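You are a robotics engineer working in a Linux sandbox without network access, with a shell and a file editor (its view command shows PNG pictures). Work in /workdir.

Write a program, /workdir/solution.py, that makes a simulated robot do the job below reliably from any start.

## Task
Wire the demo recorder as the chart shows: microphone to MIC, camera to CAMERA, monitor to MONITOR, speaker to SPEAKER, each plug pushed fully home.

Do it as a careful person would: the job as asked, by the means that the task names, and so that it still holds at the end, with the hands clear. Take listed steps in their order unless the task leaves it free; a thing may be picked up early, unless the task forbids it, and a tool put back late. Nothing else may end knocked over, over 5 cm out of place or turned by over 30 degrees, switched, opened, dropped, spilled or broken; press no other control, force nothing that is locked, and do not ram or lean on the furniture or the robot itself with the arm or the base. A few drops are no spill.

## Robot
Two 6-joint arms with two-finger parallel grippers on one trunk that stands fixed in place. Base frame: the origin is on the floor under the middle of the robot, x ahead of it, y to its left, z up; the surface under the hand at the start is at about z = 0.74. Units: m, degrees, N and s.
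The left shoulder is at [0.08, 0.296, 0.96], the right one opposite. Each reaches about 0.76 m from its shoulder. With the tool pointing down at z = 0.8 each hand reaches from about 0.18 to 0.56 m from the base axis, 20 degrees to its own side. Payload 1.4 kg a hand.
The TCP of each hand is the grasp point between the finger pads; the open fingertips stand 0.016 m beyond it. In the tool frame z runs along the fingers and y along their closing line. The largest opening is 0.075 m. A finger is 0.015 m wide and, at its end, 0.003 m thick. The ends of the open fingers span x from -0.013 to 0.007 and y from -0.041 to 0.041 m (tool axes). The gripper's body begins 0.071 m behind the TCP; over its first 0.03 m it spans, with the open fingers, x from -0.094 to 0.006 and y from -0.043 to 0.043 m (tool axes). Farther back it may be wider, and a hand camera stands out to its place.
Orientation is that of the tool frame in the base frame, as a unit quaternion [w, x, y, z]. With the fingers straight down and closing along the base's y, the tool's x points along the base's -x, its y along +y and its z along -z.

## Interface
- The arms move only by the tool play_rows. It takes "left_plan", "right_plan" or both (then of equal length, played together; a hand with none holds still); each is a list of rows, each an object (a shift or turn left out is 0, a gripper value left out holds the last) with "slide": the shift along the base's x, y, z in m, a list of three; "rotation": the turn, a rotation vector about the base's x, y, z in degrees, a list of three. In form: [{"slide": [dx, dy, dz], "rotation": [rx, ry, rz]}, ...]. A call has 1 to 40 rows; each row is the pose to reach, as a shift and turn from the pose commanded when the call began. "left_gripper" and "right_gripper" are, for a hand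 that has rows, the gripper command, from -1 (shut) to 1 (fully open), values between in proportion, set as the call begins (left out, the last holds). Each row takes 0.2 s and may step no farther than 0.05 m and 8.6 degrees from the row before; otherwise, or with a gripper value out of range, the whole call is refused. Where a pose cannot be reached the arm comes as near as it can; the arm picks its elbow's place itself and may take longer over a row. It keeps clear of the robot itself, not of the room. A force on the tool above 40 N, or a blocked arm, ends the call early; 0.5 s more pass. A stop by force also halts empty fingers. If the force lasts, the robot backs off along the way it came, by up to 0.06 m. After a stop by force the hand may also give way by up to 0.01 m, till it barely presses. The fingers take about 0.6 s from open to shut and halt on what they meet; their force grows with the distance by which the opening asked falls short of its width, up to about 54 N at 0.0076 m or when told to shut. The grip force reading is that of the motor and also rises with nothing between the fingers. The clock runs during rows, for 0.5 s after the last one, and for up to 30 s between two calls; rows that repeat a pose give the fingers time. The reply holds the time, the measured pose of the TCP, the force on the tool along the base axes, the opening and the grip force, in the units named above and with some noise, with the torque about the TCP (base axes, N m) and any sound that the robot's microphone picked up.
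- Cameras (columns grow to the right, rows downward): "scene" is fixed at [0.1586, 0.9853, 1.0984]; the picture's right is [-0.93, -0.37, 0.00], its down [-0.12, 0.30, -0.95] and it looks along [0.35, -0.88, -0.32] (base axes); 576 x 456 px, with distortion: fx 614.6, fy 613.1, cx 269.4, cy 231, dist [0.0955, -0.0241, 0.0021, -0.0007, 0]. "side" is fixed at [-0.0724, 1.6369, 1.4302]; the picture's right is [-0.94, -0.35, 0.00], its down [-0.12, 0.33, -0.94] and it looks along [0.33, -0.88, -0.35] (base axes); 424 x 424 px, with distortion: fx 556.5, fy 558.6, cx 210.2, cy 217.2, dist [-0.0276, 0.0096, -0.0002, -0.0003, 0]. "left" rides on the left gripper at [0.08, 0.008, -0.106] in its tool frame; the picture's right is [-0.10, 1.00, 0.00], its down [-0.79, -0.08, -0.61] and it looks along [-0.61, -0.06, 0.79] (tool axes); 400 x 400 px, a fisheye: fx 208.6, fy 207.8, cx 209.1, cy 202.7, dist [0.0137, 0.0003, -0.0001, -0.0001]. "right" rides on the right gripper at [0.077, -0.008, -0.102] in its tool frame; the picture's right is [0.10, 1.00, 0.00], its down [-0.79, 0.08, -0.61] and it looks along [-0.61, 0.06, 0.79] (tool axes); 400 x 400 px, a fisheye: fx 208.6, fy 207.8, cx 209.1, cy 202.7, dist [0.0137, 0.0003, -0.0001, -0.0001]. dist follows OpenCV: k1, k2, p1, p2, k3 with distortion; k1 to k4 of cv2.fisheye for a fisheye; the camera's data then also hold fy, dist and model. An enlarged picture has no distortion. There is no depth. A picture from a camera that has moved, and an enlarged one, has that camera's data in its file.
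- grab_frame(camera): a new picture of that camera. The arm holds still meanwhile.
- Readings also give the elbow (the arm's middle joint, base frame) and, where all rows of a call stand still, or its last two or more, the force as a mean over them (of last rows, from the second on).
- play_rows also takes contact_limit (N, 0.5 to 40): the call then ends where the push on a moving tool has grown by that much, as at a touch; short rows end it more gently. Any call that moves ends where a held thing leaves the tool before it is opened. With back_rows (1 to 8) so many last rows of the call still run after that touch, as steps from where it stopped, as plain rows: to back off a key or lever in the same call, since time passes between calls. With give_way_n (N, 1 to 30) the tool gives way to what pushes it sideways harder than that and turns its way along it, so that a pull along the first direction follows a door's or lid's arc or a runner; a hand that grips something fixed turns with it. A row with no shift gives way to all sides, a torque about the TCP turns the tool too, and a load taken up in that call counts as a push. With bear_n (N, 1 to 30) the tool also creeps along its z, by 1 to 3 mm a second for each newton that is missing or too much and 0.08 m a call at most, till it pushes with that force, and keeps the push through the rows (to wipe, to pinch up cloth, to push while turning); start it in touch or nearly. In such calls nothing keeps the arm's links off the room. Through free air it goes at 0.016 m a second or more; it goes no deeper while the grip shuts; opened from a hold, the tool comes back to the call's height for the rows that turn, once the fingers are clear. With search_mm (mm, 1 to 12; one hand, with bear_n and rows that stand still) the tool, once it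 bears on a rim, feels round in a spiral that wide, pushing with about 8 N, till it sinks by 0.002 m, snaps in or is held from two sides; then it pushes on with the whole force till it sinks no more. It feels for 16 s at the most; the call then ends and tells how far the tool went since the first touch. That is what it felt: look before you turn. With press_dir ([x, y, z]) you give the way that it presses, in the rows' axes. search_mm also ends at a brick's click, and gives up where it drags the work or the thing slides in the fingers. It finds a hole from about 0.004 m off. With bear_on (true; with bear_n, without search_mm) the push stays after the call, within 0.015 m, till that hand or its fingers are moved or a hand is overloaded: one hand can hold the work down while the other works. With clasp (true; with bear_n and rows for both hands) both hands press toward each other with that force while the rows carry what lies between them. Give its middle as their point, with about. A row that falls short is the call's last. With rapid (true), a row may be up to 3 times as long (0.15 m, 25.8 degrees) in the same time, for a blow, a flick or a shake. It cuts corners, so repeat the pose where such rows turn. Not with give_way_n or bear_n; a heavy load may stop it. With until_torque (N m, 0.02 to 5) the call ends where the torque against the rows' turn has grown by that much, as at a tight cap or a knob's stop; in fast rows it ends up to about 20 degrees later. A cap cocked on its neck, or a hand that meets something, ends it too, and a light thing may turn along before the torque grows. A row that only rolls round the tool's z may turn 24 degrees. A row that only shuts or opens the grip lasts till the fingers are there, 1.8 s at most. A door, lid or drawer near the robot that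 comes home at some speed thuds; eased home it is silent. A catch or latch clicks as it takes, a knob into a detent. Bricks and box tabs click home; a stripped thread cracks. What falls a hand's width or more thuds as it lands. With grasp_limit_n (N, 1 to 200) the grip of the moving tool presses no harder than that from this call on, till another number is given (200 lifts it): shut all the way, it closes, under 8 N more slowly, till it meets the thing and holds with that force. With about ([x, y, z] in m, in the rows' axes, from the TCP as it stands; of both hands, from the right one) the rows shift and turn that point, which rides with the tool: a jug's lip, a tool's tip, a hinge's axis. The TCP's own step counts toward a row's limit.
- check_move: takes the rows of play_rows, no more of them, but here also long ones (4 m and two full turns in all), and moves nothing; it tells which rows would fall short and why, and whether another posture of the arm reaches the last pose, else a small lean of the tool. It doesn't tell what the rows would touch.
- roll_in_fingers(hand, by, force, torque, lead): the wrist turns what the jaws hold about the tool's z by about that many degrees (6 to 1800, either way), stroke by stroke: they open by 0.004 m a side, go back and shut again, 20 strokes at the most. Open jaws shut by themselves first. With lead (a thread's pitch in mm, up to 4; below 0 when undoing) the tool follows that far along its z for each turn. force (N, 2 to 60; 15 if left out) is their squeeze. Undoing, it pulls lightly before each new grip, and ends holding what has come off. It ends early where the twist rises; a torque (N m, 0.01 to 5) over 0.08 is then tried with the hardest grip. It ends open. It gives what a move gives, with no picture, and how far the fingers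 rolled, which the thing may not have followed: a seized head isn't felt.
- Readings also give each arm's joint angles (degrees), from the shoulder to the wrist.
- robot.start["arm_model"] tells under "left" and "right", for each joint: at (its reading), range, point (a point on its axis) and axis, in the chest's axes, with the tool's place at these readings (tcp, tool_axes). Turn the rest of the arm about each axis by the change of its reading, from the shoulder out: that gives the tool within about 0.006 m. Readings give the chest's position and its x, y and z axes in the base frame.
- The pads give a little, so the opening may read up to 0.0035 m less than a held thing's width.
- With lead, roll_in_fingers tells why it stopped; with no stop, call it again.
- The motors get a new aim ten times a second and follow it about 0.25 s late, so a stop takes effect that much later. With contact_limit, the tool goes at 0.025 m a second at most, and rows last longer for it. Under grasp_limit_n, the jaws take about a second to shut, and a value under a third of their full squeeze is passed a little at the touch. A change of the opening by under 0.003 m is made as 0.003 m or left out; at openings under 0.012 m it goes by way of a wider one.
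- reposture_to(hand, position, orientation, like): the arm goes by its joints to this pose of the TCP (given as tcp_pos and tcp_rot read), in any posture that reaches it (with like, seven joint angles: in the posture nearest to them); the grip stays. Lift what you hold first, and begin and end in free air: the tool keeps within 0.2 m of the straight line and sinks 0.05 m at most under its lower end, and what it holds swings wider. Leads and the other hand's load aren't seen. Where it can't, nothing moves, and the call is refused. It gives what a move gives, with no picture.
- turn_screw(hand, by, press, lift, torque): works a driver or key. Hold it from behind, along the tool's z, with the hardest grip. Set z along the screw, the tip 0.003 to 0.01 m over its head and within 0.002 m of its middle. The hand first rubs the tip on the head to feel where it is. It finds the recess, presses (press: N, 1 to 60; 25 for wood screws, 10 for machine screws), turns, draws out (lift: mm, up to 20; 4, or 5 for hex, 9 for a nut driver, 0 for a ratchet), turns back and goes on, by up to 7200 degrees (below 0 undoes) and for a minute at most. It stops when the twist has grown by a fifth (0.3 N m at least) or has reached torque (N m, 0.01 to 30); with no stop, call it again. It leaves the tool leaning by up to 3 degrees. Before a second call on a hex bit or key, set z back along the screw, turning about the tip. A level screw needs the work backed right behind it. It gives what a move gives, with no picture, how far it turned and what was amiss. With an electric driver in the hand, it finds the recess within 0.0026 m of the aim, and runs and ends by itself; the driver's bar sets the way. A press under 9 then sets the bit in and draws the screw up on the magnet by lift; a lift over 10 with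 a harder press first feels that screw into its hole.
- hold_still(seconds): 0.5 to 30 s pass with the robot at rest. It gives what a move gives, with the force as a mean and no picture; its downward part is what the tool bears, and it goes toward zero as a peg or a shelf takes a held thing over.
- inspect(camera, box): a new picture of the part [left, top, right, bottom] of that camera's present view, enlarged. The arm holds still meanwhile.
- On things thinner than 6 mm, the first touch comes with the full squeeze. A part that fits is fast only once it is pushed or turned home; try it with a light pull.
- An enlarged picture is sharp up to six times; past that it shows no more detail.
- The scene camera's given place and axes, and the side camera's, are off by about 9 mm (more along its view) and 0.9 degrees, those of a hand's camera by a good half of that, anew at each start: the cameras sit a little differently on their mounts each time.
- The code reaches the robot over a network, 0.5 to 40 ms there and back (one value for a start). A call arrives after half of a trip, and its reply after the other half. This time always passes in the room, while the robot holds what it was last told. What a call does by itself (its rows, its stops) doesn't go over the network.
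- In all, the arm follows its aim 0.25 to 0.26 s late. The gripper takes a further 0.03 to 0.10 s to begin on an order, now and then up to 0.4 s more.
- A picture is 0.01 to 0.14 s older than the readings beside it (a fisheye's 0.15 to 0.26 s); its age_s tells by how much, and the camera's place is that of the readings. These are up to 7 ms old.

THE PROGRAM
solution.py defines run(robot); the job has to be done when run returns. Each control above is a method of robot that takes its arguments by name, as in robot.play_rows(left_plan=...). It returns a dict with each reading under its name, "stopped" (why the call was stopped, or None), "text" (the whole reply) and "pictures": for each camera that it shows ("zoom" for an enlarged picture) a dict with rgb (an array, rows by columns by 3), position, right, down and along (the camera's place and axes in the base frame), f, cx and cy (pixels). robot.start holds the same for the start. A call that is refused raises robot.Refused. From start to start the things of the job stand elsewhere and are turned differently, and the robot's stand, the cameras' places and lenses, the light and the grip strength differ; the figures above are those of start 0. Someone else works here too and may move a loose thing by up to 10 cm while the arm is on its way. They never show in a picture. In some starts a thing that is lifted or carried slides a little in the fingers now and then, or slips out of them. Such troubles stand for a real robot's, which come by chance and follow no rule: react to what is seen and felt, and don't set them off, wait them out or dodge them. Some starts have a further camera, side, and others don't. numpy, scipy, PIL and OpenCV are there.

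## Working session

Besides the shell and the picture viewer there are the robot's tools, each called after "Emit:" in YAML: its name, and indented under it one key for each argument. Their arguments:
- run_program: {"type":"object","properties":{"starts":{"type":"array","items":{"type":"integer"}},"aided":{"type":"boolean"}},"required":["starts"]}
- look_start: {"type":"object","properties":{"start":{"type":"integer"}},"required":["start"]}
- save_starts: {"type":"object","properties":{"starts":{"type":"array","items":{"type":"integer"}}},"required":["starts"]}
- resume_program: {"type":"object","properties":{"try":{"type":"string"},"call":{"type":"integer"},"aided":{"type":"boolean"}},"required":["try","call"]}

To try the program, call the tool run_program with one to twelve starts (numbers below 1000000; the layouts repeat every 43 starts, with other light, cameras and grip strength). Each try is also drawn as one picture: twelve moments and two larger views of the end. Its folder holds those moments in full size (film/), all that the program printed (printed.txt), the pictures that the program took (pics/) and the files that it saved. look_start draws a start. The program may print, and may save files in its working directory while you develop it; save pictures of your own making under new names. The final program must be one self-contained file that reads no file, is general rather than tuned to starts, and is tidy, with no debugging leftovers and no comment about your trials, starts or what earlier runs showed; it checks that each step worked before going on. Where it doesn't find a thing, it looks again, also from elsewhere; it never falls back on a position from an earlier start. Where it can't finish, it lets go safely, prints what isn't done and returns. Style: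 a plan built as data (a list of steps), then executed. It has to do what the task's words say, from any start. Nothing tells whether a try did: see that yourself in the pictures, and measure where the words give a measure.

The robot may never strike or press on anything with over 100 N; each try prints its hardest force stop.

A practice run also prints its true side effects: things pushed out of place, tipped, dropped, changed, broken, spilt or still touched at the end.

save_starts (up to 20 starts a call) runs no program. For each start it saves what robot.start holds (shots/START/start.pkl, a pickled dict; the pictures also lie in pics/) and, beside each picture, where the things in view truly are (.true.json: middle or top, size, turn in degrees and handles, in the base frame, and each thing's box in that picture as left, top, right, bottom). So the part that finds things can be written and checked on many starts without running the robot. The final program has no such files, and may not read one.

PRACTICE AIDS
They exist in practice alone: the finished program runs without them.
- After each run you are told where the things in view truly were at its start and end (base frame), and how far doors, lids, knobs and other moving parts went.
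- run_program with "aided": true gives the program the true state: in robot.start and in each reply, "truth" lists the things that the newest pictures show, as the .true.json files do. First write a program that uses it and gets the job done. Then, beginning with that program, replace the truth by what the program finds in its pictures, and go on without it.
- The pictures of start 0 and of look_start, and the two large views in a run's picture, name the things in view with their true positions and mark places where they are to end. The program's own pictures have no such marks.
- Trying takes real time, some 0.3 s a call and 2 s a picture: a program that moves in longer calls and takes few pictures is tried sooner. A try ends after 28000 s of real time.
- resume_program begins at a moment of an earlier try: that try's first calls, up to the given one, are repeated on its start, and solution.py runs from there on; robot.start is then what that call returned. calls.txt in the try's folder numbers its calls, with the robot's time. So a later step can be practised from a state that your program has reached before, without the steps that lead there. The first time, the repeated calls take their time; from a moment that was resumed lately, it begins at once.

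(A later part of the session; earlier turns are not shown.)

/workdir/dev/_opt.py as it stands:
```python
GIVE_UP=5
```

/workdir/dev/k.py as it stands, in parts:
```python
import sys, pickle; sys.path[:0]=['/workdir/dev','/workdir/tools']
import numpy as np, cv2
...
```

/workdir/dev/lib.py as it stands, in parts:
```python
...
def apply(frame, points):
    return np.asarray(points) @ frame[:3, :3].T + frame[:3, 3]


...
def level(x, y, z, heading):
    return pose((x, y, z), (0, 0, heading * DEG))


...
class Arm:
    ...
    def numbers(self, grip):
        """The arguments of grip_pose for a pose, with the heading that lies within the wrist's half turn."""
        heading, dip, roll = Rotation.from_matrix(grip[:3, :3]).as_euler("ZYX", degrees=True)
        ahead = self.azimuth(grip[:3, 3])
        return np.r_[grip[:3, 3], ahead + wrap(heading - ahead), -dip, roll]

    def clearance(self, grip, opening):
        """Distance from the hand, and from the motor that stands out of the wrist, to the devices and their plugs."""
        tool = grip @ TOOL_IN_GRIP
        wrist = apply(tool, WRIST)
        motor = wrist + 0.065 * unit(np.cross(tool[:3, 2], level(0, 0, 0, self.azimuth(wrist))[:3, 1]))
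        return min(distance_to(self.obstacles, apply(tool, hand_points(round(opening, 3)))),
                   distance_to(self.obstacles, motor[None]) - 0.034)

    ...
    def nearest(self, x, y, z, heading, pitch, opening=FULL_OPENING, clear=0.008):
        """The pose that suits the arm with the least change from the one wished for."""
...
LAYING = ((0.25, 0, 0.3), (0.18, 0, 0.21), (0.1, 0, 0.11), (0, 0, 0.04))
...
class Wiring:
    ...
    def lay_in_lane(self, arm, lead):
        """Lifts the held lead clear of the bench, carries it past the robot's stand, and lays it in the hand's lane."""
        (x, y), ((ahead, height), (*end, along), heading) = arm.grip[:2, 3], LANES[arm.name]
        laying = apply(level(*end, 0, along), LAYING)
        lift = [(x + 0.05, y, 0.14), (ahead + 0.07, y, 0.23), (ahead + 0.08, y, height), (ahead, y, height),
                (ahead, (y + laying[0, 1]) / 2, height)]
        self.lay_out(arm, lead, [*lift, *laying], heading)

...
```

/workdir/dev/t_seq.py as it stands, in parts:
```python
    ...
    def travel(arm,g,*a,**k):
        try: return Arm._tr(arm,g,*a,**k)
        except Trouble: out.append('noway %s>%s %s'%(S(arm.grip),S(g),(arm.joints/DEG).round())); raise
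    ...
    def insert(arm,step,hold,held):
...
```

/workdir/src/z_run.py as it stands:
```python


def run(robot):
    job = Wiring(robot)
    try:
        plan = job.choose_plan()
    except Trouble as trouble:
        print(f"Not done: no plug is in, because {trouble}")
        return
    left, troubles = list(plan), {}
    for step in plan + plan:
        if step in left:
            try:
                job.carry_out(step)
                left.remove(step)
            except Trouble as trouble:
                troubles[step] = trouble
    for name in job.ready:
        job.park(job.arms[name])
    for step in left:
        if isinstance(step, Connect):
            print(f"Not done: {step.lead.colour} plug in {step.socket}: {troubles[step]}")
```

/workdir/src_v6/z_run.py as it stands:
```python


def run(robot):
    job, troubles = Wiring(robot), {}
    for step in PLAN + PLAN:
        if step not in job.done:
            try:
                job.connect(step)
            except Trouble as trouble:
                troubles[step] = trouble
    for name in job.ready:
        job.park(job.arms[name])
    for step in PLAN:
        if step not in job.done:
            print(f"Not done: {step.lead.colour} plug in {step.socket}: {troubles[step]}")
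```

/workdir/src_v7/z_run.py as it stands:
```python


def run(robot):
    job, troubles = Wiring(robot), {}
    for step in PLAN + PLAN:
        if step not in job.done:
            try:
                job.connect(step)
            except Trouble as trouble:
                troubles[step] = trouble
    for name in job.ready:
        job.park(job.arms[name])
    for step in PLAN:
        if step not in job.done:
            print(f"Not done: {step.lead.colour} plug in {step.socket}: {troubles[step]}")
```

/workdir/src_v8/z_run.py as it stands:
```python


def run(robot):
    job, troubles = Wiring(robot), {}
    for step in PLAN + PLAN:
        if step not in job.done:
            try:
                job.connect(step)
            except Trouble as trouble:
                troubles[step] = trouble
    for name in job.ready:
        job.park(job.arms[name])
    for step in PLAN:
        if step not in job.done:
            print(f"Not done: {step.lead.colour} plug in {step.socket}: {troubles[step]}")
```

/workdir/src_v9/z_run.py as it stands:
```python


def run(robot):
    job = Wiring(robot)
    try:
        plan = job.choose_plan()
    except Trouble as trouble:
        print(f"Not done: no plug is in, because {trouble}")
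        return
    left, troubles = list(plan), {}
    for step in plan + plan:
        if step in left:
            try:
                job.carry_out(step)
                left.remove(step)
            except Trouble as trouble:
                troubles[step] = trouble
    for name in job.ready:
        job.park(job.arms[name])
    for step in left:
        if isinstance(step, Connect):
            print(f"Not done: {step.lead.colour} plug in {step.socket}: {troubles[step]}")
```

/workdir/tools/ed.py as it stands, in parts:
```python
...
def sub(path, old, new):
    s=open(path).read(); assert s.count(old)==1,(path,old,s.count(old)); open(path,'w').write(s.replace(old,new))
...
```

```bash
cd /workdir; cat src/d_plugs.py; sed -n 1,60p src/b_panels.py; cat tools/ed.py tools/sum.sh tools/t.sh
```

```text
# ---------------------------------------------------------------- the plugs and how they are seen

# A plug's frame sits in the middle of its body, x toward the pin. Sections are (width, height).
# A pin that has sunk deeper than `entry` is in its socket, not on the rim.
Lead = namedtuple("Lead", "colour body pin pin_length entry")
RED = Lead("red", (0.0147, 0.0147), (0.0063, 0.0063), 0.030, 0.0028)
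GREY = Lead("grey", (0.021, 0.012), (0.014, 0.0045), 0.009, 0.0011)
BLACK = Lead("black", (0.021, 0.012), (0.014, 0.0045), 0.009, 0.0011)
GREEN = Lead("green", (0.012, 0.012), (0.0035, 0.0035), 0.014, 0.0018)
BODY_END, RELIEF_END = 0.016, -0.026
EDGE_KERNEL = np.float32([[1, 2, 3, 4, 5, 0, -5, -4, -3, -2, -1]]) / 15


def ring(x, width, height):
    """Points round a cross-section: a circle, or a rectangle with rounded corners."""
    angle = np.arange(24) * 15 * DEG + 7.5 * DEG
    round_part = np.c_[np.cos(angle), np.sin(angle)]
    radius = width / 2 if width == height else 0.0016
    return np.c_[np.full(24, x), np.sign(round_part) * (np.array([width, height]) / 2 - radius) + radius * round_part]


def plug_solids(lead):
    """Body, strain relief and pin, as convex solids."""
    tip, blunt = BODY_END + lead.pin_length, np.array(lead.pin) - 0.4 * lead.pin[1]
    edge = 0.0003 if lead.body[0] == lead.body[1] else 0.0011
    return (np.vstack([ring(end * (BODY_END - inset), *(np.array(lead.body) - 2 * (edge - inset)))
                       for end in (1, -1) for inset in (0, edge)]),
            np.vstack([ring(RELIEF_END, 0.0055, 0.0055), ring(-BODY_END, 0.008, 0.008)]),
            np.vstack([ring(BODY_END, *lead.pin), ring(tip - 0.3 * lead.pin[1], *lead.pin), ring(tip, *blunt)]))


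def ramp(values, low, high):
    return np.float32(np.clip((values - low) / (high - low), 0, 1))


def tones_of(view):
    return np.log(cv2.GaussianBlur(view.rgb, (0, 0), 1.0 if view.model is None else 0.5) + 10)


def likeness(view, lead, hidden):
    """Per pixel, from 0 to 1: how much it looks like this lead's plastic, and how little like the bench."""
    tones = tones_of(view)
    free = tones[~hidden & (view.rgb.sum(2) > 150)][::7]
    warmth = np.where(abs(free[:, 0] - free[:, 1] - 0.12) < 0.22, free[:, 0] - free[:, 2], -1)
    wood = np.median(free[warmth >= np.percentile(warmth, 75) - 0.08], axis=0)
    red, green, blue = (tones - wood).transpose(2, 0, 1)
    neutral = ramp(blue - red, 0.06, 0.26)
    plain = ramp(abs(red - green), 0.5, 0.3)
    plastic = {"red": ramp(red - green + 0.7 * np.maximum(blue - green, 0), 0.12, 0.42),
               "green": ramp(green - red, 0.15, 0.45),
               "grey": neutral * plain * ramp(green, -0.95, -0.7),
               "black": ramp(red, -0.55, -1.0) * plain}[lead.colour]
    return plastic, np.max([plastic, neutral, ramp(red, -0.55, -0.9)], axis=0)


def outline(view, solids, plug, hidden):
    """Points of the plug (in its frame) on its silhouette, their outward normals in the picture, and their solids."""
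    shapes = [np.float32(view.project(apply(plug, solid))) for solid in solids]
    hulls = [cv2.convexHull(shape, returnPoints=False)[:, 0] for shape in shapes]
    spacing = 0.0012 * view.focal[0] / np.linalg.norm(view.local(plug[:3, 3]))
    found = []
    for part, (solid, shape, hull) in enumerate(zip(solids, shapes, hulls)):
        closed = np.r_[hull, hull[0]]
        run = np.r_[0, np.cumsum(np.linalg.norm(np.diff(shape[closed], axis=0), axis=1))]
        for place in np.arange(spacing / 2, run[-1], spacing):
            edge = np.searchsorted(run, place) - 1
            share = (place - run[edge]) / (run[edge + 1] - run[edge])
            first, second = closed[edge:edge + 2]
            pixel = shape[first] + share * (shape[second] - shape[first])
            normal = unit((shape[second] - shape[first])[::-1] * (1, -1))
            normal *= np.sign(normal @ (pixel - shape.mean(0)))
            beyond = pixel + 0.7 * spacing * normal
            if not (0 <= beyond.min() and (beyond < view.size - 1).all()) or hidden[int(beyond[1]), int(beyond[0])]:
                continue
            if all(cv2.pointPolygonTest(shapes[other][hulls[other]], beyond.tolist(), False) < 0
                   for other in range(len(solids)) if other != part):
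                found.append((solid[first] + share * (solid[second] - solid[first]), normal, part))
    return [np.array(column) for column in zip(*found)] if len(found) > 8 else None


def fit_plug(view, lead, guess, spread, hidden, reaches=(0.005, 0.003, 0.0015, 0.001)):
    """Fits a plug's silhouette to a picture: its pose, and the share of the silhouette that was found there."""
    images, solids = (*likeness(view, lead, hidden), tones_of(view)), plug_solids(lead)
    step = 0.0002 * view.focal[0] / np.linalg.norm(view.local(guess[:3, 3]))
    state, agreed, prior = np.zeros(7), 0, np.diag(np.r_[spread, step] ** 2)
    for reach in reaches:
        edge = outline(view, solids, guess @ pose(state[:3], state[3:6]), hidden)
        if edge is None:
            return guess, 0
        points, normals, parts = edge

        def pixels(trial):
            return view.project(apply(guess @ pose(trial[:3], trial[3:6]), points)) + trial[6] * normals

        offsets = np.arange(-int(reach / 0.0002) - 5, int(reach / 0.0002) + 6) * step
        lines = np.float32(pixels(state)[:, None] + offsets[:, None] * normals[:, None])
        profiles = [cv2.remap(image, lines[..., 0], lines[..., 1], cv2.INTER_LINEAR, borderMode=cv2.BORDER_REPLICATE)
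                    for image in images]
        plastic, foreign, tones = (cv2.filter2D(profile, -1, EDGE_KERNEL)[:, 5:-5] for profile in profiles)
        contrast = np.abs(tones).max(2)
        drops = 0.65 * np.where(parts[:, None] == 2, foreign, plastic) + 0.55 * contrast / (contrast + 0.15)
        if lead in (RED, GREEN):
            # An edge with the same vivid colour beyond it is only that of a shadow.
            drops *= 1 - 0.9 * profiles[0][:, 10:]
        offsets = offsets[5:-5]
        best = (drops * (1 - 0.3 * (offsets / offsets[-1]) ** 2)).argmax(1)
        near = np.maximum(drops, 0) ** 2 * (abs(offsets - offsets[best][:, None]) < 2.5 * step) + 1e-9
        seen = pixels(state) + (near @ offsets / near.sum(1))[:, None] * normals
        weight = ramp(drops.max(1), 0.12, 0.5) * np.where(parts == 2, 0.6, 1)

        def errors(trial):
            return ((pixels(trial) - seen) * normals).sum(1) / (1.5 * step)

        state = fit(lambda trial: errors(trial) * weight, np.zeros(7), prior, state, 2.0, 4)[0]
        agreed = np.mean(((abs(errors(state)) < 2.2) * (weight > 0.25))[parts < 2]) if (parts < 2).any() else 0
    return guess @ pose(state[:3], state[3:6]), agreed


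def resting(lead, x, y, heading, pitch=0, roll=0):
    """The pose of a plug that touches the bench in this attitude."""
    plug = grip_pose(x, y, 0, heading, pitch, roll)
    return pose((0, 0, -apply(plug, np.vstack(plug_solids(lead)))[:, 2].min())) @ plug


def fit_lying(view, lead, guess, spread, hidden, dips=()):
    """Fits a plug on the bench. Its cable may dip its nose, and roll a flat one part way or onto its narrow side."""
    place = *guess[:2, 3], heading_of(guess)
    best = fit_plug(view, lead, resting(lead, *place), spread, hidden)
    if best[1] > (0.93 if dips else 0.85):
        return best
    loose = np.maximum(spread, (0, 0, 0.0015, 8 * DEG, 5 * DEG, 0))
    fits = [fit_plug(view, lead, resting(lead, *place, -dip), loose, hidden) for dip in dips]
    # Seen from behind, the top face alone looks like a dipped plug that lies farther on.
    fits = [(plug, agreed - 25 * max(0, (inverse(guess) @ plug)[0, 3])) for plug, agreed in fits if plug[2, 0] < -0.07]
    if lead.body[0] != lead.body[1]:
        fits.append(fit_plug(view, lead, resting(lead, *place, 0, 90), spread[[0, 2, 1, 3, 5, 4]], hidden))
        loose = np.maximum(spread, (0, 0, 0.001, 8 * DEG, 0, 0))
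        fits += [fit_plug(view, lead, resting(lead, *place, 0, roll), loose, hidden) for roll in (20, -20) if dips]
    return max([best] + [other for other in fits if other[1] > 0.25 + 0.77 * best[1]], key=lambda result: result[1])


def plastic_on(view, lead, hidden, frame, xs, ys):
    """Map of this lead's plastic on a patch of a frame's xy plane, in steps of 1 mm; one half where it is hidden."""
    x, y = np.mgrid[slice(*xs, 0.001), slice(*ys, 0.001)]
    points = apply(frame, np.dstack([x, y, 0 * x]))
    shown = view.sees(points) & (view.sample(points, np.float32(hidden)) == 0)
    return np.where(shown, view.sample(points, likeness(view, lead, hidden)[0]), 0.5)


def streaks(mask):
    """Those blots of a map that are long enough to be pieces of a lead."""
    _, labels, stats, _ = cv2.connectedComponentsWithStats(np.uint8(mask))
    return mask & (stats[:, 2:4].max(1) > 45)[labels]


def spot_plugs(view, lead, hidden):
    """Likely poses of this lead's plugs on the bench, with their scores, best first."""
    step, half = 0.001, 30
    x, y = np.mgrid[-0.22:0.22:step, -0.22:0.22:step]
    plane = np.dstack([x + view.frame[0, 3], y + view.frame[1, 3], np.full_like(x, lead.body[1] / 2)])
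    steep = unit(view.frame[:3, 3] - plane)[..., 2] > 0.5
    shown = np.float32(view.sees(plane) & steep & (view.sample(plane, np.float32(hidden)) == 0))
    plastic, foreign = (view.sample(plane, image) * shown for image in likeness(view, lead, hidden))
    foreign = np.maximum(0.4 * (1 - shown), 0.5 * (foreign + plastic))
    offsets = np.dstack(np.mgrid[-half:half + 1, -half:half + 1] * step)
    scores = []
    for heading in range(0, 360, 10):
        ahead, aside = (offsets @ level(0, 0, 0, heading)[:2, :2]).transpose(2, 0, 1)
        aside = abs(aside) - lead.body[0] / 2
        body = (abs(ahead) < BODY_END) & (aside < 0)
        relief = (ahead < -BODY_END) & (ahead > RELIEF_END - 0.003) & (aside < 0.003 - lead.body[0] / 2)
        around = (abs(ahead) < 0.027) & (aside < 0.009) & (aside > 0.003)
        around |= (abs(abs(ahead) - 0.023) < 0.004) & (aside > 0.006 - lead.body[0] / 2) & (aside < 0.003) & (ahead < 0)
        around |= (abs(ahead - (0.028 if lead is GREY else 0.023)) < 0.004) & (aside < 0.003)
        scores.append(cv2.filter2D(plastic, -1, np.float32(0.85 * body / body.sum() + 0.15 * relief / relief.sum()))
                      - cv2.filter2D(foreign, -1, np.float32(around / around.sum())))
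    on_top = (plane[..., 0] > BENCH_EDGE + 0.003) & (abs(plane[..., 1]) < BENCH_SIDE - 0.003)
    best, turn, found = np.max(scores, axis=0) * on_top, np.argmax(scores, axis=0), []
    while best.max() > 0.4 and len(found) < 4:
        at = np.unravel_index(best.argmax(), best.shape)
        found.append((best[at], level(*plane[at], 10 * turn[at])))
        best[np.linalg.norm(plane - plane[at], axis=2) < 0.04] = 0
    return found


# ---------------------------------------------------------------- the devices and their panels

# Letter metrics in thousandths of an em: advance, left and right edge of the ink.
GLYPHS = dict(A=(722, 25, 699), C=(722, 41, 692), D=(722, 67, 680), E=(667, 67, 628), H=(722, 67, 655),
              I=(278, 67, 211), K=(722, 67, 714), M=(833, 67, 766), N=(722, 67, 655), O=(778, 41, 736),
              P=(667, 67, 633), R=(722, 67, 703), S=(667, 29, 627), T=(611, 11, 599), U=(722, 60, 661))
# Lettering, in mm: text, y and z of its middle, em size.
UPPER, LOWER = 57.85, 13.65
WORDS = (("OUT", 255.3, UPPER, 11.8), ("MICROPHONE", 255.1, LOWER, 8.7), ("OUT", 166.3, UPPER, 11.8),
         ("CAMERA", 166.3, LOWER, 12.3), ("MIC", 84.3, UPPER, 11.7), ("CAMERA", 28.4, UPPER, 10.65),
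         ("MONITOR", -27.6, UPPER, 9.93), ("SPEAKER", -83.5, UPPER, 9.66), ("RECORDER", 0.45, LOWER, 10.48),
         ("IN", -165.4, UPPER, 12), ("MONITOR", -165.5, LOWER, 12.24), ("IN", -259.4, UPPER, 12),
         ("SPEAKER", -259.3, LOWER, 12.27))
# Sockets, in mm: y of the middle, width and height (equal for a round one).
SOCKETS = {"microphone": (255, 7.4, 7.4), "camera": (166, 15.2, 5.6), "MIC": (84, 7.4, 7.4),
           "CAMERA": (28, 15.2, 5.6), "MONITOR": (-28, 15.2, 5.6), "SPEAKER": (-84, 4.5, 4.5),
           "monitor": (-166, 15.2, 5.6), "speaker": (-260, 4.5, 4.5)}
INK_STEP, INK_LEFT, INK_TOP = 0.0002, 0.32, 0.07

Sighting = namedtuple("Sighting", "point ray spread")


def draw_panels():
    """The ink on the panels as one picture, and the landmarks in it (y, z, width, height)."""
    font, marks = ImageFont.load_default(200), []
    ink = np.zeros((700, 6400), np.float32)
    for text, y, z, em in WORDS:
        y = begin = y + sum(GLYPHS[letter][0] for letter in text) * em / 2000
        top, bottom = round(700 - 10 * z - 3.45 * em), round(700 - 10 * z + 3.45 * em)
        for letter in text:
            glyph = Image.new("L", (300, 300))
            ImageDraw.Draw(glyph).text((30, 10), letter, 255, font, stroke_width=6)
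            advance, first, last = np.array(GLYPHS[letter]) * em / 1000
            left, right = round(3200 - 10 * (y - first)), round(3200 - 10 * (y - last))
            ink[top:bottom, left:right] = cv2.resize(np.float32(glyph.crop(glyph.getbbox())) / 255,
                                                     (right - left, bottom - top), interpolation=cv2.INTER_AREA)
            y -= advance
        cuts = np.linspace(begin + 1.2, y - 1.2, max(1, round((begin - y) / 22)) + 1)
        marks += [((a + b) / 2, z, a - b, 0.69 * em + 3.4) for a, b in zip(cuts, cuts[1:])]
    up, across = np.ogrid[69.95:0:-0.1, 319.95:-320:-0.1]
    up = up - SOCKET_HEIGHT * 1000
    for y, width, height in SOCKETS.values():
        ink[np.hypot(across - y, up) < width / 2 if width == height
            else (abs(across - y) < width / 2) & (abs(up) < height / 2)] = 1
        marks.append((y, SOCKET_HEIGHT * 1000, width + 8, height + 8))
    return cv2.resize(ink, None, fx=0.5, fy=0.5, interpolation=cv2.INTER_AREA), np.array(marks) / 1000


INK, MARKS = draw_panels()


@functools.lru_cache(None)
def mark_picture(index, step, blur_y, blur_z):
    y, z, width, height = MARKS[index]
    column, row = (INK_LEFT - y) / INK_STEP - 0.5, (INK_TOP - z) / INK_STEP - 0.5
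    first = int(column) - 150
    soft = cv2.GaussianBlur(INK[:, first:first + 300], (0, 0), sigmaX=blur_y, sigmaY=blur_z)
    wide, high = int(width / 2 / step), int(height / 2 / step)
A,B,C,D,J,Z=['/workdir/src/'+n for n in('a_geometry.py','b_panels.py','c_arm.py','d_plugs.py','e_job.py','z_run.py')]
T='/workdir/dev/trace.py'
def sub(path, old, new):
    s=open(path).read(); assert s.count(old)==1,(path,old,s.count(old)); open(path,'w').write(s.replace(old,new))
def method(path, name, new):
    """replace a whole method/function by new text"""
    import re
    s=open(path).read(); m=re.search(r'^( *)def %s\(.*?(?=^\1(?:def|@|# --|class)|^\S|\Z)'%name,s,re.S|re.M); assert m,name
    body=m.group(0); tail=body[len(body.rstrip('\n')):]
    open(path,'w').write(s[:m.start()]+(new.strip('\n')+tail if new.strip() else '')+s[m.end():])
#!/bin/bash
# sum.sh RUN: per start, troubles and notable events
for d in /workdir/runs/$1_start*; do s=${d##*start}; echo "== $s (L$((s%43))) $(grep -c DONE $d/trace.txt)/8 $(grep real $d/trace.txt | cut -c1-24) $(cat $d/printed.txt | cut -c1-90 | head -3 | tr '\n' ';')"
awk '/== step/{st=$4} /!!/{m=$0; sub(/.*!! [^ ]* /,"",m); n=split($3,p,"/"); k=st":"p[n]":"substr(m,1,32); if(!(k in c))o[++i]=k; c[k]++} /laid aside/{k=st":ASIDE"; if(!(k in c))o[++i]=k; c[k]++} /tipped/{k=st":TIP"; if(!(k in c))o[++i]=k; c[k]++} /thud/{k=st":THUD"; if(!(k in c))o[++i]=k; c[k]++} / laid \(/{t[st]++; if(t[st]>1||st~/^[a-z]/){k=st":turn"; if(!(k in c))o[++i]=k; c[k]++}} /Traceback/{print "TRACEBACK"} END{for(j=1;j<=i;j++) if(o[j]!~/press_home|follow/) printf "%s%s; ", o[j], (c[o[j]]>1?" x"c[o[j]]:""); if(i)print ""}' $d/trace.txt; done
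#!/bin/bash
# t.sh RUN [from-call] [to-call]: short trace
f=$(ls -d /workdir/runs/$1 /workdir/runs/$1* 2>/dev/null | sort | head -1)/trace.txt
awk -v a=${2:-0} -v b=${3:-99999} '$1+0>=a && $1+0<=b && $1 ~ /^[0-9]+$/' $f | grep -v "identify (" | grep -v " reg \[" | grep -v "calibrate True" | grep -v "take False\|survey False" | sed 's/ rows F/ F/; s/read \[[^]]*\]//; s/  */ /g; s/the commanded pose is now the measured one//; s/the left arm was stopped://; s/the right arm was stopped://' | cut -c1-${W:-150}
```

```bash
cd /workdir; cat > /tmp/e.py <<'EOF'
import sys; sys.path.insert(0,'/workdir/tools')
from ed import *
sub(J,'''        laying = apply(level(*end, 0, along), LAYING)
        lift = [(x + 0.05, y, 0.14), (ahead + 0.07, y, 0.23),''','''        laying = apply(level(*end, 0, along), LAYING)
        if arm.clearance(arm.grip, arm.opening) < 0.02:
            arm.travel(arm.nearest(x, y, 0.12, *arm.numbers(arm.grip)[3:5], arm.opening, 0.014))
        lift = [(x + 0.05, y, 0.14), (ahead + 0.07, y, 0.23),''')
EOF
python3 /tmp/e.py; tools/build.sh src/z_run.py; cd dev; time ONLY=Fetch OMP_NUM_THREADS=1 python3 t_seq.py 39 0 | cut -c1-420
```

```text
39/0   park right (-620 -501 210|-65 -32 0)
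  tips (-110 -80 80|0 -32 0)
fetch red
  park right (-621 -497 210|-65 -32 0)
  look (-63 244 140|0 -32 0) at (-83 244 7|172 0 0)
  take (-77 243 9|140 -24 20) room 9
  go (-12 280 140|68 -24 0) (43 280 239|62 -9 -20) (53 280 379|62 -10 -20) (-27 280 380|63 -8 -19) (-24 20 364|56 -31 -26) (-107 -260 297|13 -27 -26) (-104 -178 210|47 -24 0) (-90 -99 110|48 -24 0) (-85 7 40|68 -24 0)
    path (-74 245 121|137 -24 0) (-27 272 135|84 -24 0) (46 280 286|62 -9 -20) (-26 218 376|61 -14 -21) (-37 -25 353|49 -30 -26) (-107 -260 297|13 -27 -26) (-99 -152 177|47 -24 0) (-85 7 40|68 -24 0) lee -0
  lay (-85 7 40|68 -24 0)
  look (-65 7 100|0 -32 0) at (-85 7 7|68 0 0)
  cpu 9
fetch grey
  park right (-621 -497 210|-65 -32 0)
  look (-84 421 100|0 -32 0) at (-104 421 6|-166 0 0)
  take (-104 421 4|14 -24 0) room 34
  go (-88 442 140|-30 -24 0) (14 458 230|-66 -24 0) (8 445 366|-28 -16 24) (-74 443 367|-22 -18 25) (-24 109 367|-99 -16 37) (-128 -240 293|-110 -14 7) (-116 -170 210|-112 -24 0) (-102 -91 110|-112 -24 0) (-85 7 40|-112 -24 0)
    path (-103 423 47|11 -24 0) (-60 446 165|-40 -24 0) (11 451 308|-44 -20 14) (-65 385 367|-36 -18 27) (-31 153 367|-89 -16 36) (-81 -80 327|-105 -15 21) (-120 -190 234|-111 -21 2) (-92 -30 66|-112 -24 0) lee 14
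  lay (-85 7 40|-112 -24 0)
  look (-65 7 100|0 -32 0) at (-85 7 6|68 0 0)
  cpu 3
fetch black
  park left (-54 375 210|-25 -32 0)
  tips (-140 -220 45|0 -12 0)
  park left (-54 375 210|-25 -32 0)
  look (-113 -434 100|0 -2 0) at (-133 -434 6|-174 0 0)
  take (-133 -434 6|6 0 0) room 77
  go (-82 -395 135|-82 -15 23) (-36 -395 221|-78 -4 45) (-24 -396 340|-78 2 56) (-106 -396 340|-79 -3 45) (-106 -404 340|-79 -2 44) (-132 -411 291|-81 -7 33) (-134 -340 206|-82 -16 24) (-135 -260 109|-85 -22 13) (-135 -160 41|-85 -24 13)
    path (-132 -433 45|3 -1 1) (-112 -417 81|-32 -6 10) (-92 -402 118|-66 -12 19) (-48 -395 200|-79 -7 40) (-38 -396 340|-78 1 54) (-133 -401 279|-81 -9 32) (-135 -290 145|-84 -20 17) (-135 -165 44|-85 -24 13) lee 18
  lay (-135 -160 41|-85 -24 13)
  look (-115 -160 100|0 -2 0) at (-135 -160 6|95 0 0)
  cpu 3
  park left (-54 375 210|-25 -32 0)
  park right (-621 -497 210|-65 -32 0)
real	0m17.274s
user	0m16.903s
sys	0m0.126s
```

```bash
cd /workdir; tools/build.sh src/z_run.py dev/_opt.py dev/trace.py
```

```text
(no output)
```

Emit:
run_program:
  starts: [10,15,39]

```text
start 10: the program ran to its end; ended at 454 s after 389 calls; force stops 0; side effects: none; picture: runs/044_start10/film.png
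truly, at the start (base frame, m): red microphone lead middle [0.179, 0.596, 0.744]; red microphone plug middle [0.102, 0.471, 0.747], turned 138.0 degrees; red microphone plug middle [0.294, 0.686, 0.747], turned -42.0 degrees; grey video lead middle [0.153, 0.69, 0.743]; grey video plug middle [0.115, 0.559, 0.746], turned 153.0 degrees; grey video plug middle [0.236, 0.797, 0.746], turned -27.0 degrees; black video lead middle [0.734, 0.09, 0.743]; black video plug middle [0.628, 0.004, 0.746], turned 140.0 degrees; black video plug middle [0.8, 0.208, 0.746], turned -40.0 degrees; green speaker lead middle [0.703, 0.133, 0.743]; green speaker plug middle [0.603, 0.037, 0.746], turned 145.0 degrees; green speaker plug middle [0.76, 0.259, 0.746], turned -35.0 degrees
truly, at the end (base frame, m): red microphone lead middle [0.38, 0.187, 0.748]; red microphone plug middle [0.295, 0.297, 0.748], turned 85.0 degrees; red microphone plug middle [0.453, 0.063, 0.748], turned -130.0 degrees; grey video lead middle [0.15, 0.69, 0.743]; grey video plug middle [0.236, 0.797, 0.746], turned -27.0 degrees; black video lead middle [0.734, 0.09, 0.743]; black video plug middle [0.628, 0.004, 0.746], turned 140.0 degrees; black video plug middle [0.8, 0.208, 0.746], turned -40.0 degrees; green speaker lead middle [0.703, 0.133, 0.743]; green speaker plug middle [0.603, 0.037, 0.746], turned 145.0 degrees; green speaker plug middle [0.76, 0.259, 0.746], turned -35.0 degrees; wiring chart middle [0.545, 0.56, 0.873], turned -42.0 degrees

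start 15: the program ran to its end; ended at 983 s after 929 calls; force stops 1, the hardest at 48 N; side effects: none; picture: runs/044_start15/film.png
truly, at the start (base frame, m): red microphone lead middle [0.147, 0.609, 0.744]; red microphone plug middle [0.068, 0.486, 0.747], turned 137.0 degrees; red microphone plug middle [0.263, 0.698, 0.747], turned -43.0 degrees; grey video lead middle [0.064, 0.653, 0.743]; grey video plug middle [0.001, 0.533, 0.746], turned 142.0 degrees; grey video plug middle [0.167, 0.742, 0.746], turned -38.0 degrees; black video lead middle [0.69, 0.042, 0.744]; black video plug middle [0.593, -0.054, 0.746], turned 145.0 degrees; black video plug middle [0.745, 0.166, 0.746], turned -34.0 degrees; green speaker lead middle [0.739, 0.164, 0.743]; green speaker plug middle [0.661, 0.05, 0.746], turned 156.0 degrees; green speaker plug middle [0.771, 0.299, 0.746], turned -24.0 degrees
truly, at the end (base frame, m): red microphone lead middle [0.215, 0.435, 0.797]; red microphone plug middle [0.18, 0.519, 0.78], turned -45.0 degrees; red microphone plug middle [0.3, 0.398, 0.78], turned -45.0 degrees; grey video lead middle [0.233, 0.351, 0.763]; grey video plug middle [0.234, 0.449, 0.78], turned -48.0 degrees; grey video plug middle [0.333, 0.351, 0.781], turned -45.0 degrees; black video lead middle [0.326, 0.207, 0.755]; black video plug middle [0.372, 0.311, 0.78], turned -44.0 degrees; black video plug middle [0.409, 0.161, 0.748], turned -65.0 degrees; green speaker lead middle [0.739, 0.163, 0.743]; green speaker plug middle [0.661, 0.048, 0.746], turned 155.0 degrees; green speaker plug middle [0.771, 0.299, 0.746], turned -24.0 degrees

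start 39: the program ran to its end; ended at 441 s after 421 calls; force stops 0; side effects: none; picture: runs/044_start39/film.png
truly, at the start (base frame, m): red microphone lead middle [0.244, 0.53, 0.767]; red microphone plug middle [0.125, 0.451, 0.747], turned 127.0 degrees; red microphone plug middle [0.355, 0.625, 0.747], turned -53.0 degrees; grey video lead middle [0.04, 0.695, 0.743]; grey video plug middle [-0.007, 0.568, 0.746], turned 149.0 degrees; grey video plug middle [0.131, 0.796, 0.746], turned -31.0 degrees; black video lead middle [0.681, 0.03, 0.743]; black video plug middle [0.577, -0.058, 0.746], turned 141.0 degrees; black video plug middle [0.745, 0.15, 0.746], turned -39.0 degrees; green speaker lead middle [0.651, 0.115, 0.743]; green speaker plug middle [0.523, 0.061, 0.746], turned 124.0 degrees; green speaker plug middle [0.75, 0.211, 0.746], turned -56.0 degrees; wiring chart middle [0.631, 0.502, 0.873], turned -47.0 degrees
truly, at the end (base frame, m): red microphone lead middle [0.356, 0.179, 0.747]; red microphone plug middle [0.287, 0.306, 0.748], turned 64.0 degrees; red microphone plug middle [0.464, 0.076, 0.748], turned -148.0 degrees; grey video lead middle [0.04, 0.695, 0.743]; grey video plug middle [-0.007, 0.568, 0.746], turned 149.0 degrees; grey video plug middle [0.131, 0.796, 0.746], turned -31.0 degrees; black video lead middle [0.681, 0.03, 0.743]; black video plug middle [0.577, -0.058, 0.746], turned 141.0 degrees; black video plug middle [0.745, 0.15, 0.746], turned -39.0 degrees; green speaker lead middle [0.65, 0.115, 0.743]; green speaker plug middle [0.521, 0.063, 0.746], turned 122.0 degrees; green speaker plug middle [0.75, 0.211, 0.746], turned -56.0 degrees; wiring chart middle [0.631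, 0.502, 0.873], turned -47.0 degrees
```

```bash
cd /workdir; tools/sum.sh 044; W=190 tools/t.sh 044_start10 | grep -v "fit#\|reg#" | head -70
```

```text
== 10 (L10) 0/8  389 real 575 s cpu 83 s 
TRACEBACK
TRACEBACK
microphone:travel:no way leads there x5; 
== 15 (L15) 5/8  929 real 1153 s cpu 65  
TRACEBACK
TRACEBACK
camera:push:the left arm was stopped: stoppe x9; CAMERA:go:the way is not free; CAMERA:take:the fingers closed on more than ; fetch_black:go:the way is not free x2; monitor:connect:the plug has turned in the finge; 
== 39 (L39) 0/8  421 real 579 s cpu 78 s 
TRACEBACK
TRACEBACK
microphone:feel:the panel is out of sight; microphone:travel:no way leads there x4; 
 0 rows ['(350.0 330.0 740.0 | 45.0 0.0 0.0)', '(355.0 315.0 740.0 | 57.0 0.0 0.0)', '(345.0 345.0 740.0 | 33.0 0.0 0.0)', '(360.0 295.0 740.0 | 69.0 0.0 0.0)']
 35 tips True [-0.3 -4.6 -7.2 -0.2 0.2 -0. ]
 48 calibrated left row (373.8 332.5 740.0 | 43.8 0.0 0.0)
 48 plan of 11
 48 == step fetch_red
 76 spot#8 [('0.88', '-83 278 180'), ('0.43', '40 336 20')]
 80 spot#9 [('0.86', '-83 278 180')]
 81 plug (-83.9 276.9 7.4 | -176.8 0.1 -0.4)
 93 took at (-83.9 276.9 4.6 | 41.2 45.0 -0.0) w 13.7
 116 laid out (-90.0 9.7 64.8 | -112.5 24.1 -1.1)
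 120 spot#14 [('0.91', '-100 8 50')]
 121 plug (-100.4 7.7 7.3 | 52.6 1.9 -0.4)
 121 FETCHED fetch_red
 121 == step microphone
 123 spot#17 [('0.90', '-99 9 50')]
 124 plug (-100.4 7.7 7.1 | 52.4 1.7 0.2)
 127 use Hold(pitch=-23, pinch=0.003, short=0.01, roll=-18) room 18.5
 133 took at (-101.6 6.2 4.5 | 52.4 23.0 0.0) w 13.7
 135 hold (-0.1 0.0 3.7 | -0.1 -23.2 0.0)
 148 !! carry_out/connect/insert/measure_hold/touch/stand_off/travel no way leads there
 148 recover w 13.7
 168 laid out (-87.4 9.1 64.4 | 69.0 23.7 1.0)
 176 spot#24 [('0.92', '-85 11 70')]
 177 plug (-85.0 10.3 7.7 | 66.4 2.0 -0.3)
 181 use Hold(pitch=-23, pinch=0.003, short=0.01, roll=-18) room 18.2
 187 took at (-85.8 8.5 4.5 | 66.4 23.0 0.0) w 14.0
 189 hold (-0.5 0.0 3.7 | 0.3 -17.1 -0.1)
 203 !! carry_out/connect/insert/measure_hold/touch/stand_off/travel no way leads there
 203 recover w 13.7
 222 laid out (-83.0 7.7 65.6 | 69.1 23.5 0.4)
 230 spot#31 [('0.92', '-85 9 60')]
 231 plug (-86.6 8.5 7.6 | 63.5 1.6 1.0)
 235 use Hold(pitch=-23, pinch=0.003, short=0.01, roll=-18) room 18.1
 241 took at (-87.5 6.8 4.5 | 63.5 23.0 -0.0) w 14.0
 243 hold (-0.5 -0.0 3.7 | -0.1 -15.8 -0.0)
 256 !! carry_out/connect/insert/measure_hold/touch/stand_off/travel no way leads there
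 256 recover w 13.7
 276 laid out (-84.2 9.8 66.4 | 69.3 23.5 0.6)
 284 spot#38 [('0.91', '-88 9 70')]
 285 plug (-88.4 7.7 7.7 | 64.7 1.7 1.1)
 289 use Hold(pitch=-23, pinch=0.003, short=0.01, roll=-18) room 18.1
 295 took at (-89.3 5.9 4.5 | 64.7 23.0 -0.0) w 13.7
 297 hold (-0.7 -0.2 4.1 | 0.1 -16.1 -0.0)
 310 !! carry_out/connect/insert/measure_hold/touch/stand_off/travel no way leads there
 310 recover w 13.7
 329 laid out (-84.1 10.9 66.5 | 69.5 23.5 0.7)
 337 spot#45 [('0.92', '-87 11 60')]
 338 plug (-88.2 9.6 7.6 | 64.3 2.1 1.0)
 341 use Hold(pitch=-23, pinch=0.003, short=0.01, roll=-18) room 18.2
 347 took at (-89.1 7.8 4.5 | 64.3 23.0 0.0) w 13.7
 349 hold (-1.0 0.1 3.5 | 0.2 -16.2 -0.1)
 366 !! carry_out/connect/insert/measure_hold/touch/stand_off/travel no way leads there
 366 recover w 13.7
 385 laid out (-82.4 9.2 64.7 | 69.3 23.5 0.1)
 389 GIVING UP
 389 real 575 s cpu 83 s
```

```bash
cd /workdir; cat dev/t_log.py; cd dev; OMP_NUM_THREADS=1 python3 t_log.py 044_start10 133 150 | cut -c1-200; cat trace.py | head -150
```

```text
# t_log.py RUN a b : calls with joint readings
import pickle,sys,numpy as np
np.set_printoptions(suppress=True,precision=1,linewidth=200)
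L=pickle.load(open(f'/workdir/runs/{sys.argv[1]}/log.pkl','rb'))
for i in range(int(sys.argv[2]),int(sys.argv[3])):
    if L[i] is None: continue
    n,k,r=L[i]; h='right' if 'right_plan' in k else 'left'
    if n=='play_rows':
        p=k[h+'_plan']; print(i+1,len(p),np.array(p[-1]['slide'])*1000,np.array(p[-1]['rotation']),'->',np.array(r[h+'_tcp_pos'])*1000,np.array(r[h+'_joint angles']),np.array(r[h+'_force']).round(),r[h+'_width'])
    elif n=='check_move': print(i+1,'check',r['text'][:90].replace('\n','|'))
    else: print(i+1,n)
134 19 [-41.5  48.6   6.5] [-17.    8.3 -51.7] -> [252.3 316.7 810.7] [-15.4  13.2   0.  134.8  39.9  85.   27.9] [ 1. -0.  2.] 0.0137
135 inspect
136 check every row is in reach
137 check every row is in reach
138 check every row is in reach
139 check every row is in reach
140 check every row is in reach
141 check every row is in reach
142 check every row is in reach
143 check every row is in reach
144 check every row is in reach
145 check every row is in reach
146 check every row is in reach
147 check every row is in reach
148 check every row is in reach
149 grab_frame
150 3 [4.3 1.8 4.5] [ 1.  -0.7  0.2] -> [251.8 316.5 810.7] [-15.4  13.2   0.  134.8  39.9  85.   27.9] [ 1.  0. -0.] 0.0137


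# ======================= development tracing (not part of the final program)
import pickle, time, os, traceback, functools as _ft
np.set_printoptions(suppress=True, linewidth=200, precision=1)
_LOG = open('trace.txt', 'w'); KEEP = []; _R = {}
def say(*a): print('%4d' % len(_R['r'].log), *a, file=_LOG, flush=True)
def show(T): return 'None' if T is None else '(%.1f %.1f %.1f | %.1f %.1f %.1f)' % (*T[:3, 3] * 1000, *Rotation.from_matrix(T[:3, :3]).as_euler('ZYX', degrees=True))
def g6(d): return d * [1e3, 1e3, 1e3, 57.3, 57.3, 57.3]
class Recorder:
    def __init__(self, robot, offset=0):
        self._r = robot; self.start = robot.start; self.Refused = robot.Refused; self.log = [None] * offset
    def __getattr__(self, name):
        f = getattr(self._r, name)
        def call(**k):
            r = f(**k); self.log.append((name, k, {a: b for a, b in r.items() if a != 'pictures'}))
            odd = [l for l in r.get('text', '').split('\n') if l and not l.startswith(('clock', 'left_', 'right_', 'chest')) and 'joints allow' not in l and not l.startswith('stops so far')]
            if odd and name not in ('grab_frame', 'inspect', 'check_move'): say('   [%s]' % name, ' | '.join(odd))
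            return r
        return call
def keep(tag, view, **k):
    d = dict(view.__dict__); d['rgb'] = cv2.imencode('.jpg', np.uint8(view.rgb), [cv2.IMWRITE_JPEG_QUALITY, 97, cv2.IMWRITE_JPEG_SAMPLING_FACTOR, cv2.IMWRITE_JPEG_SAMPLING_FACTOR_444])[1]
    if 'hidden' in k: k['hidden'] = np.packbits(k['hidden'])
    KEEP.append(dict(tag=tag, call=len(_R['r'].log), view=d, **k)); return len(KEEP) - 1
def wrap_(owner, name, after=None, before=None):
    f = owner[name] if isinstance(owner, dict) else getattr(owner, name)
    @_ft.wraps(f)
    def g(*a, **k):
        _R.setdefault('stack', []).append(name)
        try:
            c = before(*a, **k) if before else None
            r = f(*a, **k)
            if after: after(r, c, *a, **k)
            return r
        except Trouble as t:
            if not getattr(t, 'said', 0): say('!!', '/'.join(_R['stack']), t); t.said = 1
            raise
        finally: _R['stack'].pop()
    if isinstance(owner, dict): owner[name] = g
    else: setattr(owner, name, g)
def caller(): return _R['stack'][-2] if len(_R['stack']) > 1 else ''
def _fit(r, c, view, lead, guess, spread, hidden, *a, **k):
    i = keep(caller(), view, P=r[0], guess=guess, lead=lead.colour, hidden=hidden, spread=spread)
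    say('  fit#%d' % i, caller(), show(r[0]), 'q %.2f' % r[1], 'rel', show(inverse(guess) @ r[0]))
def _spot(r, c, view, lead, hidden):
    i = keep('spot', view, P=r[0][1] if r else None, lead=lead.colour, hidden=hidden); say('  spot#%d' % i, [('%.2f' % s, '%.0f %.0f %.0f' % (*P[:2, 3] * 1000, heading_of(P))) for s, P in r])
def _reg(r, c, arm, view, *a, **k):
    d = g6(gap(arm.grip, c))
    if not r and caller() not in ('survey', 'take', 'crossed') or caller() in ('find_devices', 'calibrate') or r and k.get('bent') and caller() != 'grip_under_load': say('  reg#%d' % keep('reg', view, hidden=arm.hidden(view, 0.0)), caller(), r, d)
def scene(tag='scene'):
    keep(tag, View(_R['r'].grab_frame(camera='scene')['pictures']['scene']))
def snap(job, name):
    d = dict(job.__dict__); d.pop('robot'); d['calls'] = len(_R['r'].log)
    d['arms'] = {n: {k: (dict(v.__dict__) if k == 'chain' else v) for k, v in a.__dict__.items() if k != 'robot'} for n, a in job.arms.items()}
    d['done'] = list(_R.get('done', [])); d['plugged'] = [l.colour for l in job.plugged]; d['lodged'] = [s.socket for s in job.lodged]; d['lifts'] = {k.colour: v for k, v in job.lifts.items()}; d['last_seen'] = {k.colour: v for k, v in job.last_seen.items()}
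    if not os.path.exists(f'snap_{name}.pkl'): pickle.dump(d, open(f'snap_{name}.pkl', 'wb'))
def restore(job, path):
    d = pickle.load(open(path, 'rb')); _R['r'].log = [None] * d.pop('calls')
    for n, v in d['arms'].items():
        c = Chain.__new__(Chain); c.__dict__.update(v['chain']); v['chain'] = c
        a = Arm.__new__(Arm); a.__dict__.update(v); a.robot = _R['r']; d['arms'][n] = a
    _R['done'] = d.pop('done'); PLAN = [s for s in (LEFT_HANDED_PLAN if d['row'][1, 0] > 0.4 else TWO_HANDED_PLAN) if isinstance(s, Connect)]; d['plugged'] = {s.lead for s in PLAN if s.lead.colour in d['plugged']}; d['lodged'] = {s for s in PLAN if s.socket in d['lodged']}; d['last_seen'] = {s.lead: d['last_seen'][s.lead.colour] for s in PLAN if s.lead.colour in d['last_seen']}
    d['lifts'] = Counter({s.lead: d.get('lifts', {}).get(s.lead.colour, 0) for s in PLAN})
    d.setdefault('cramped', False); d.setdefault('from_behind', False); [a.__dict__.setdefault('carried', None) for a in d['arms'].values()]; d.setdefault('tipping', globals().get('TIP', 1)); job.__dict__.update(d); job.robot = _R['r']
G = globals()
wrap_(G, 'fit_plug', _fit); wrap_(G, 'spot_plugs', _spot)
wrap_(G, 'guess_rows', lambda r, c, v: say('  rows', [show(x) for x in r]))
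wrap_(Arm, 'register', _reg, lambda arm, *a, **k: arm.grip)
wrap_(Arm, 'calibrate_fingertips', lambda r, c, arm: say('  tips', r, g6(arm.state[MOUNT])))
for n in ('go', 'travel', 'grip_under_load'): wrap_(Arm, n)
def _lag(r, c, arm, path, touching=False, **k):
    d = (path[-1] - arm.joints) / DEG
    if not touching and abs(d).max() > 2.2: say('  LAG', '/'.join(_R['stack'][-4:]), d, arm.reading('force'))
wrap_(Arm, 'drive', _lag)
wrap_(Wiring, 'tip_over', lambda r, c, job, arm, *a: (say(' tipped', show(arm.grip)), keep('tipped', arm.look())))
for n in ('find_devices', 'identify', 'survey', 'look_down', 'insert', 'carry', 'lay_down', 'let_go', 'park', 'push_again', 'connect', 'fetch', 'stand_off'): wrap_(Wiring, n)
wrap_(Wiring, 'see_hold', lambda r, c, *a: say(' hold', show(r)))
wrap_(Wiring, 'measure_hold')
wrap_(Wiring, 'crossed', lambda r, c, *a: say(' crossed', r))
wrap_(Wiring, 'in_the_way', lambda r, c, *a: say(' in the way', r))
wrap_(Wiring, 'lay_aside', lambda r, c, job, arm, lead, p: (say(' laid aside', show(arm.grip)), job.survey(arm, lead, (-0.05, arm.side * 0.45), 0.17)))
wrap_(Wiring, 'seen_in_socket', lambda r, c, *a: say(' in socket', show(r)))
wrap_(Wiring, 'calibrate', lambda r, c, job, arm: (say('calibrated', arm.name, 'row', show(job.row)), snap(job, 'cal_' + arm.name)))
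def nm(step): return getattr(step, 'socket', 'fetch_' + step.lead.colour)
wrap_(Wiring, 'carry_out', lambda r, c, job, step: (say('DONE' if isinstance(step, Connect) else 'FETCHED', nm(step)), _R.setdefault('done', []).append(nm(step))), lambda job, step: (say('== step', nm(step)), snap(job, nm(step))))
wrap_(Wiring, 'choose_hold', lambda r, c, job, arm, step, depth: say(' use', r, 'room %.1f' % (1000 * arm.room(socket_pose(step.socket) @ pose(depth * AHEAD) @ inverse(held_in(r) @ tip_of(step.lead, r.roll)), job.span(step.lead)))))
wrap_(Wiring, 'lay_out', lambda r, c, job, arm, *a: (say(' laid out', show(arm.grip)), scene()))
wrap_(Wiring, 'find_plug', lambda r, c, *a: say(' plug', show(r)))
wrap_(Wiring, 'take', lambda r, c, job, arm, lead, plug, grip: say(' took at', show(grip), 'w %.1f' % (arm.opening * 1000)))
wrap_(Wiring, 'turn_round', lambda r, c, job, arm, *a: say(' laid', show(arm.grip)))
wrap_(Wiring, 'recover', None, lambda job, arm, step: (say(' recover w %.1f' % (arm.opening * 1000)), keep('recover', arm.look())))
wrap_(Wiring, 'push', lambda r, c, job, arm, tip, seen, places, forces: _R.update(push='F %.0f f %s w %.1f' % (np.max(forces), arm.reading('force').round(), arm.opening * 1000) + (' from %s' % ((seen[:3, 3] - places[0]) * 1000) if caller() == 'touch' else '')))
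wrap_(Wiring, 'feel', lambda r, c, *a: say('  ' + caller(), show(r), _R.pop('push', '')))
for n in ('enter', 'press_home', 'touch'): wrap_(Wiring, n)
RESUME = globals().get('RESUME')
_choose = Wiring.choose_plan
def _plan(self):
    plan = (LEFT_HANDED_PLAN if self.row[1, 0] > 0.4 else TWO_HANDED_PLAN) if RESUME else _choose(self)
    say('plan of', len(plan))
    return [s for s in plan if nm(s) not in _R.get('done', [])][:globals().get('STEPS', 99)]
Wiring.choose_plan = _plan
_init = Wiring.__init__
def _new(self, robot):
    if RESUME: restore(self, RESUME)
    else: _init(self, robot)
    _R['job'] = self
Wiring.__init__ = _new
_run = run
def run(robot):
    _R['r'] = robot = Recorder(robot); t0 = time.time()
    try: _run(robot)
    except Exception: traceback.print_exc(file=_LOG); raise
    finally:
        say('real %.0f s cpu %.0f s' % (time.time() - t0, time.process_time()))
        pickle.dump(KEEP, open('keep.pkl', 'wb')); pickle.dump(robot.log, open('log.pkl', 'wb'))
class GiveUp(Exception): pass
_recover = Wiring.recover
def _rec(self, arm, step):
    _R['nrec'] = _R.get('nrec', 0) + 1
    _recover(self, arm, step)
    if _R['nrec'] >= globals().get('GIVE_UP', 999): say('GIVING UP'); raise GiveUp()
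Wiring.recover = _rec
_run2 = run
def run(robot):
    with suppress(GiveUp): _run2(robot)
```

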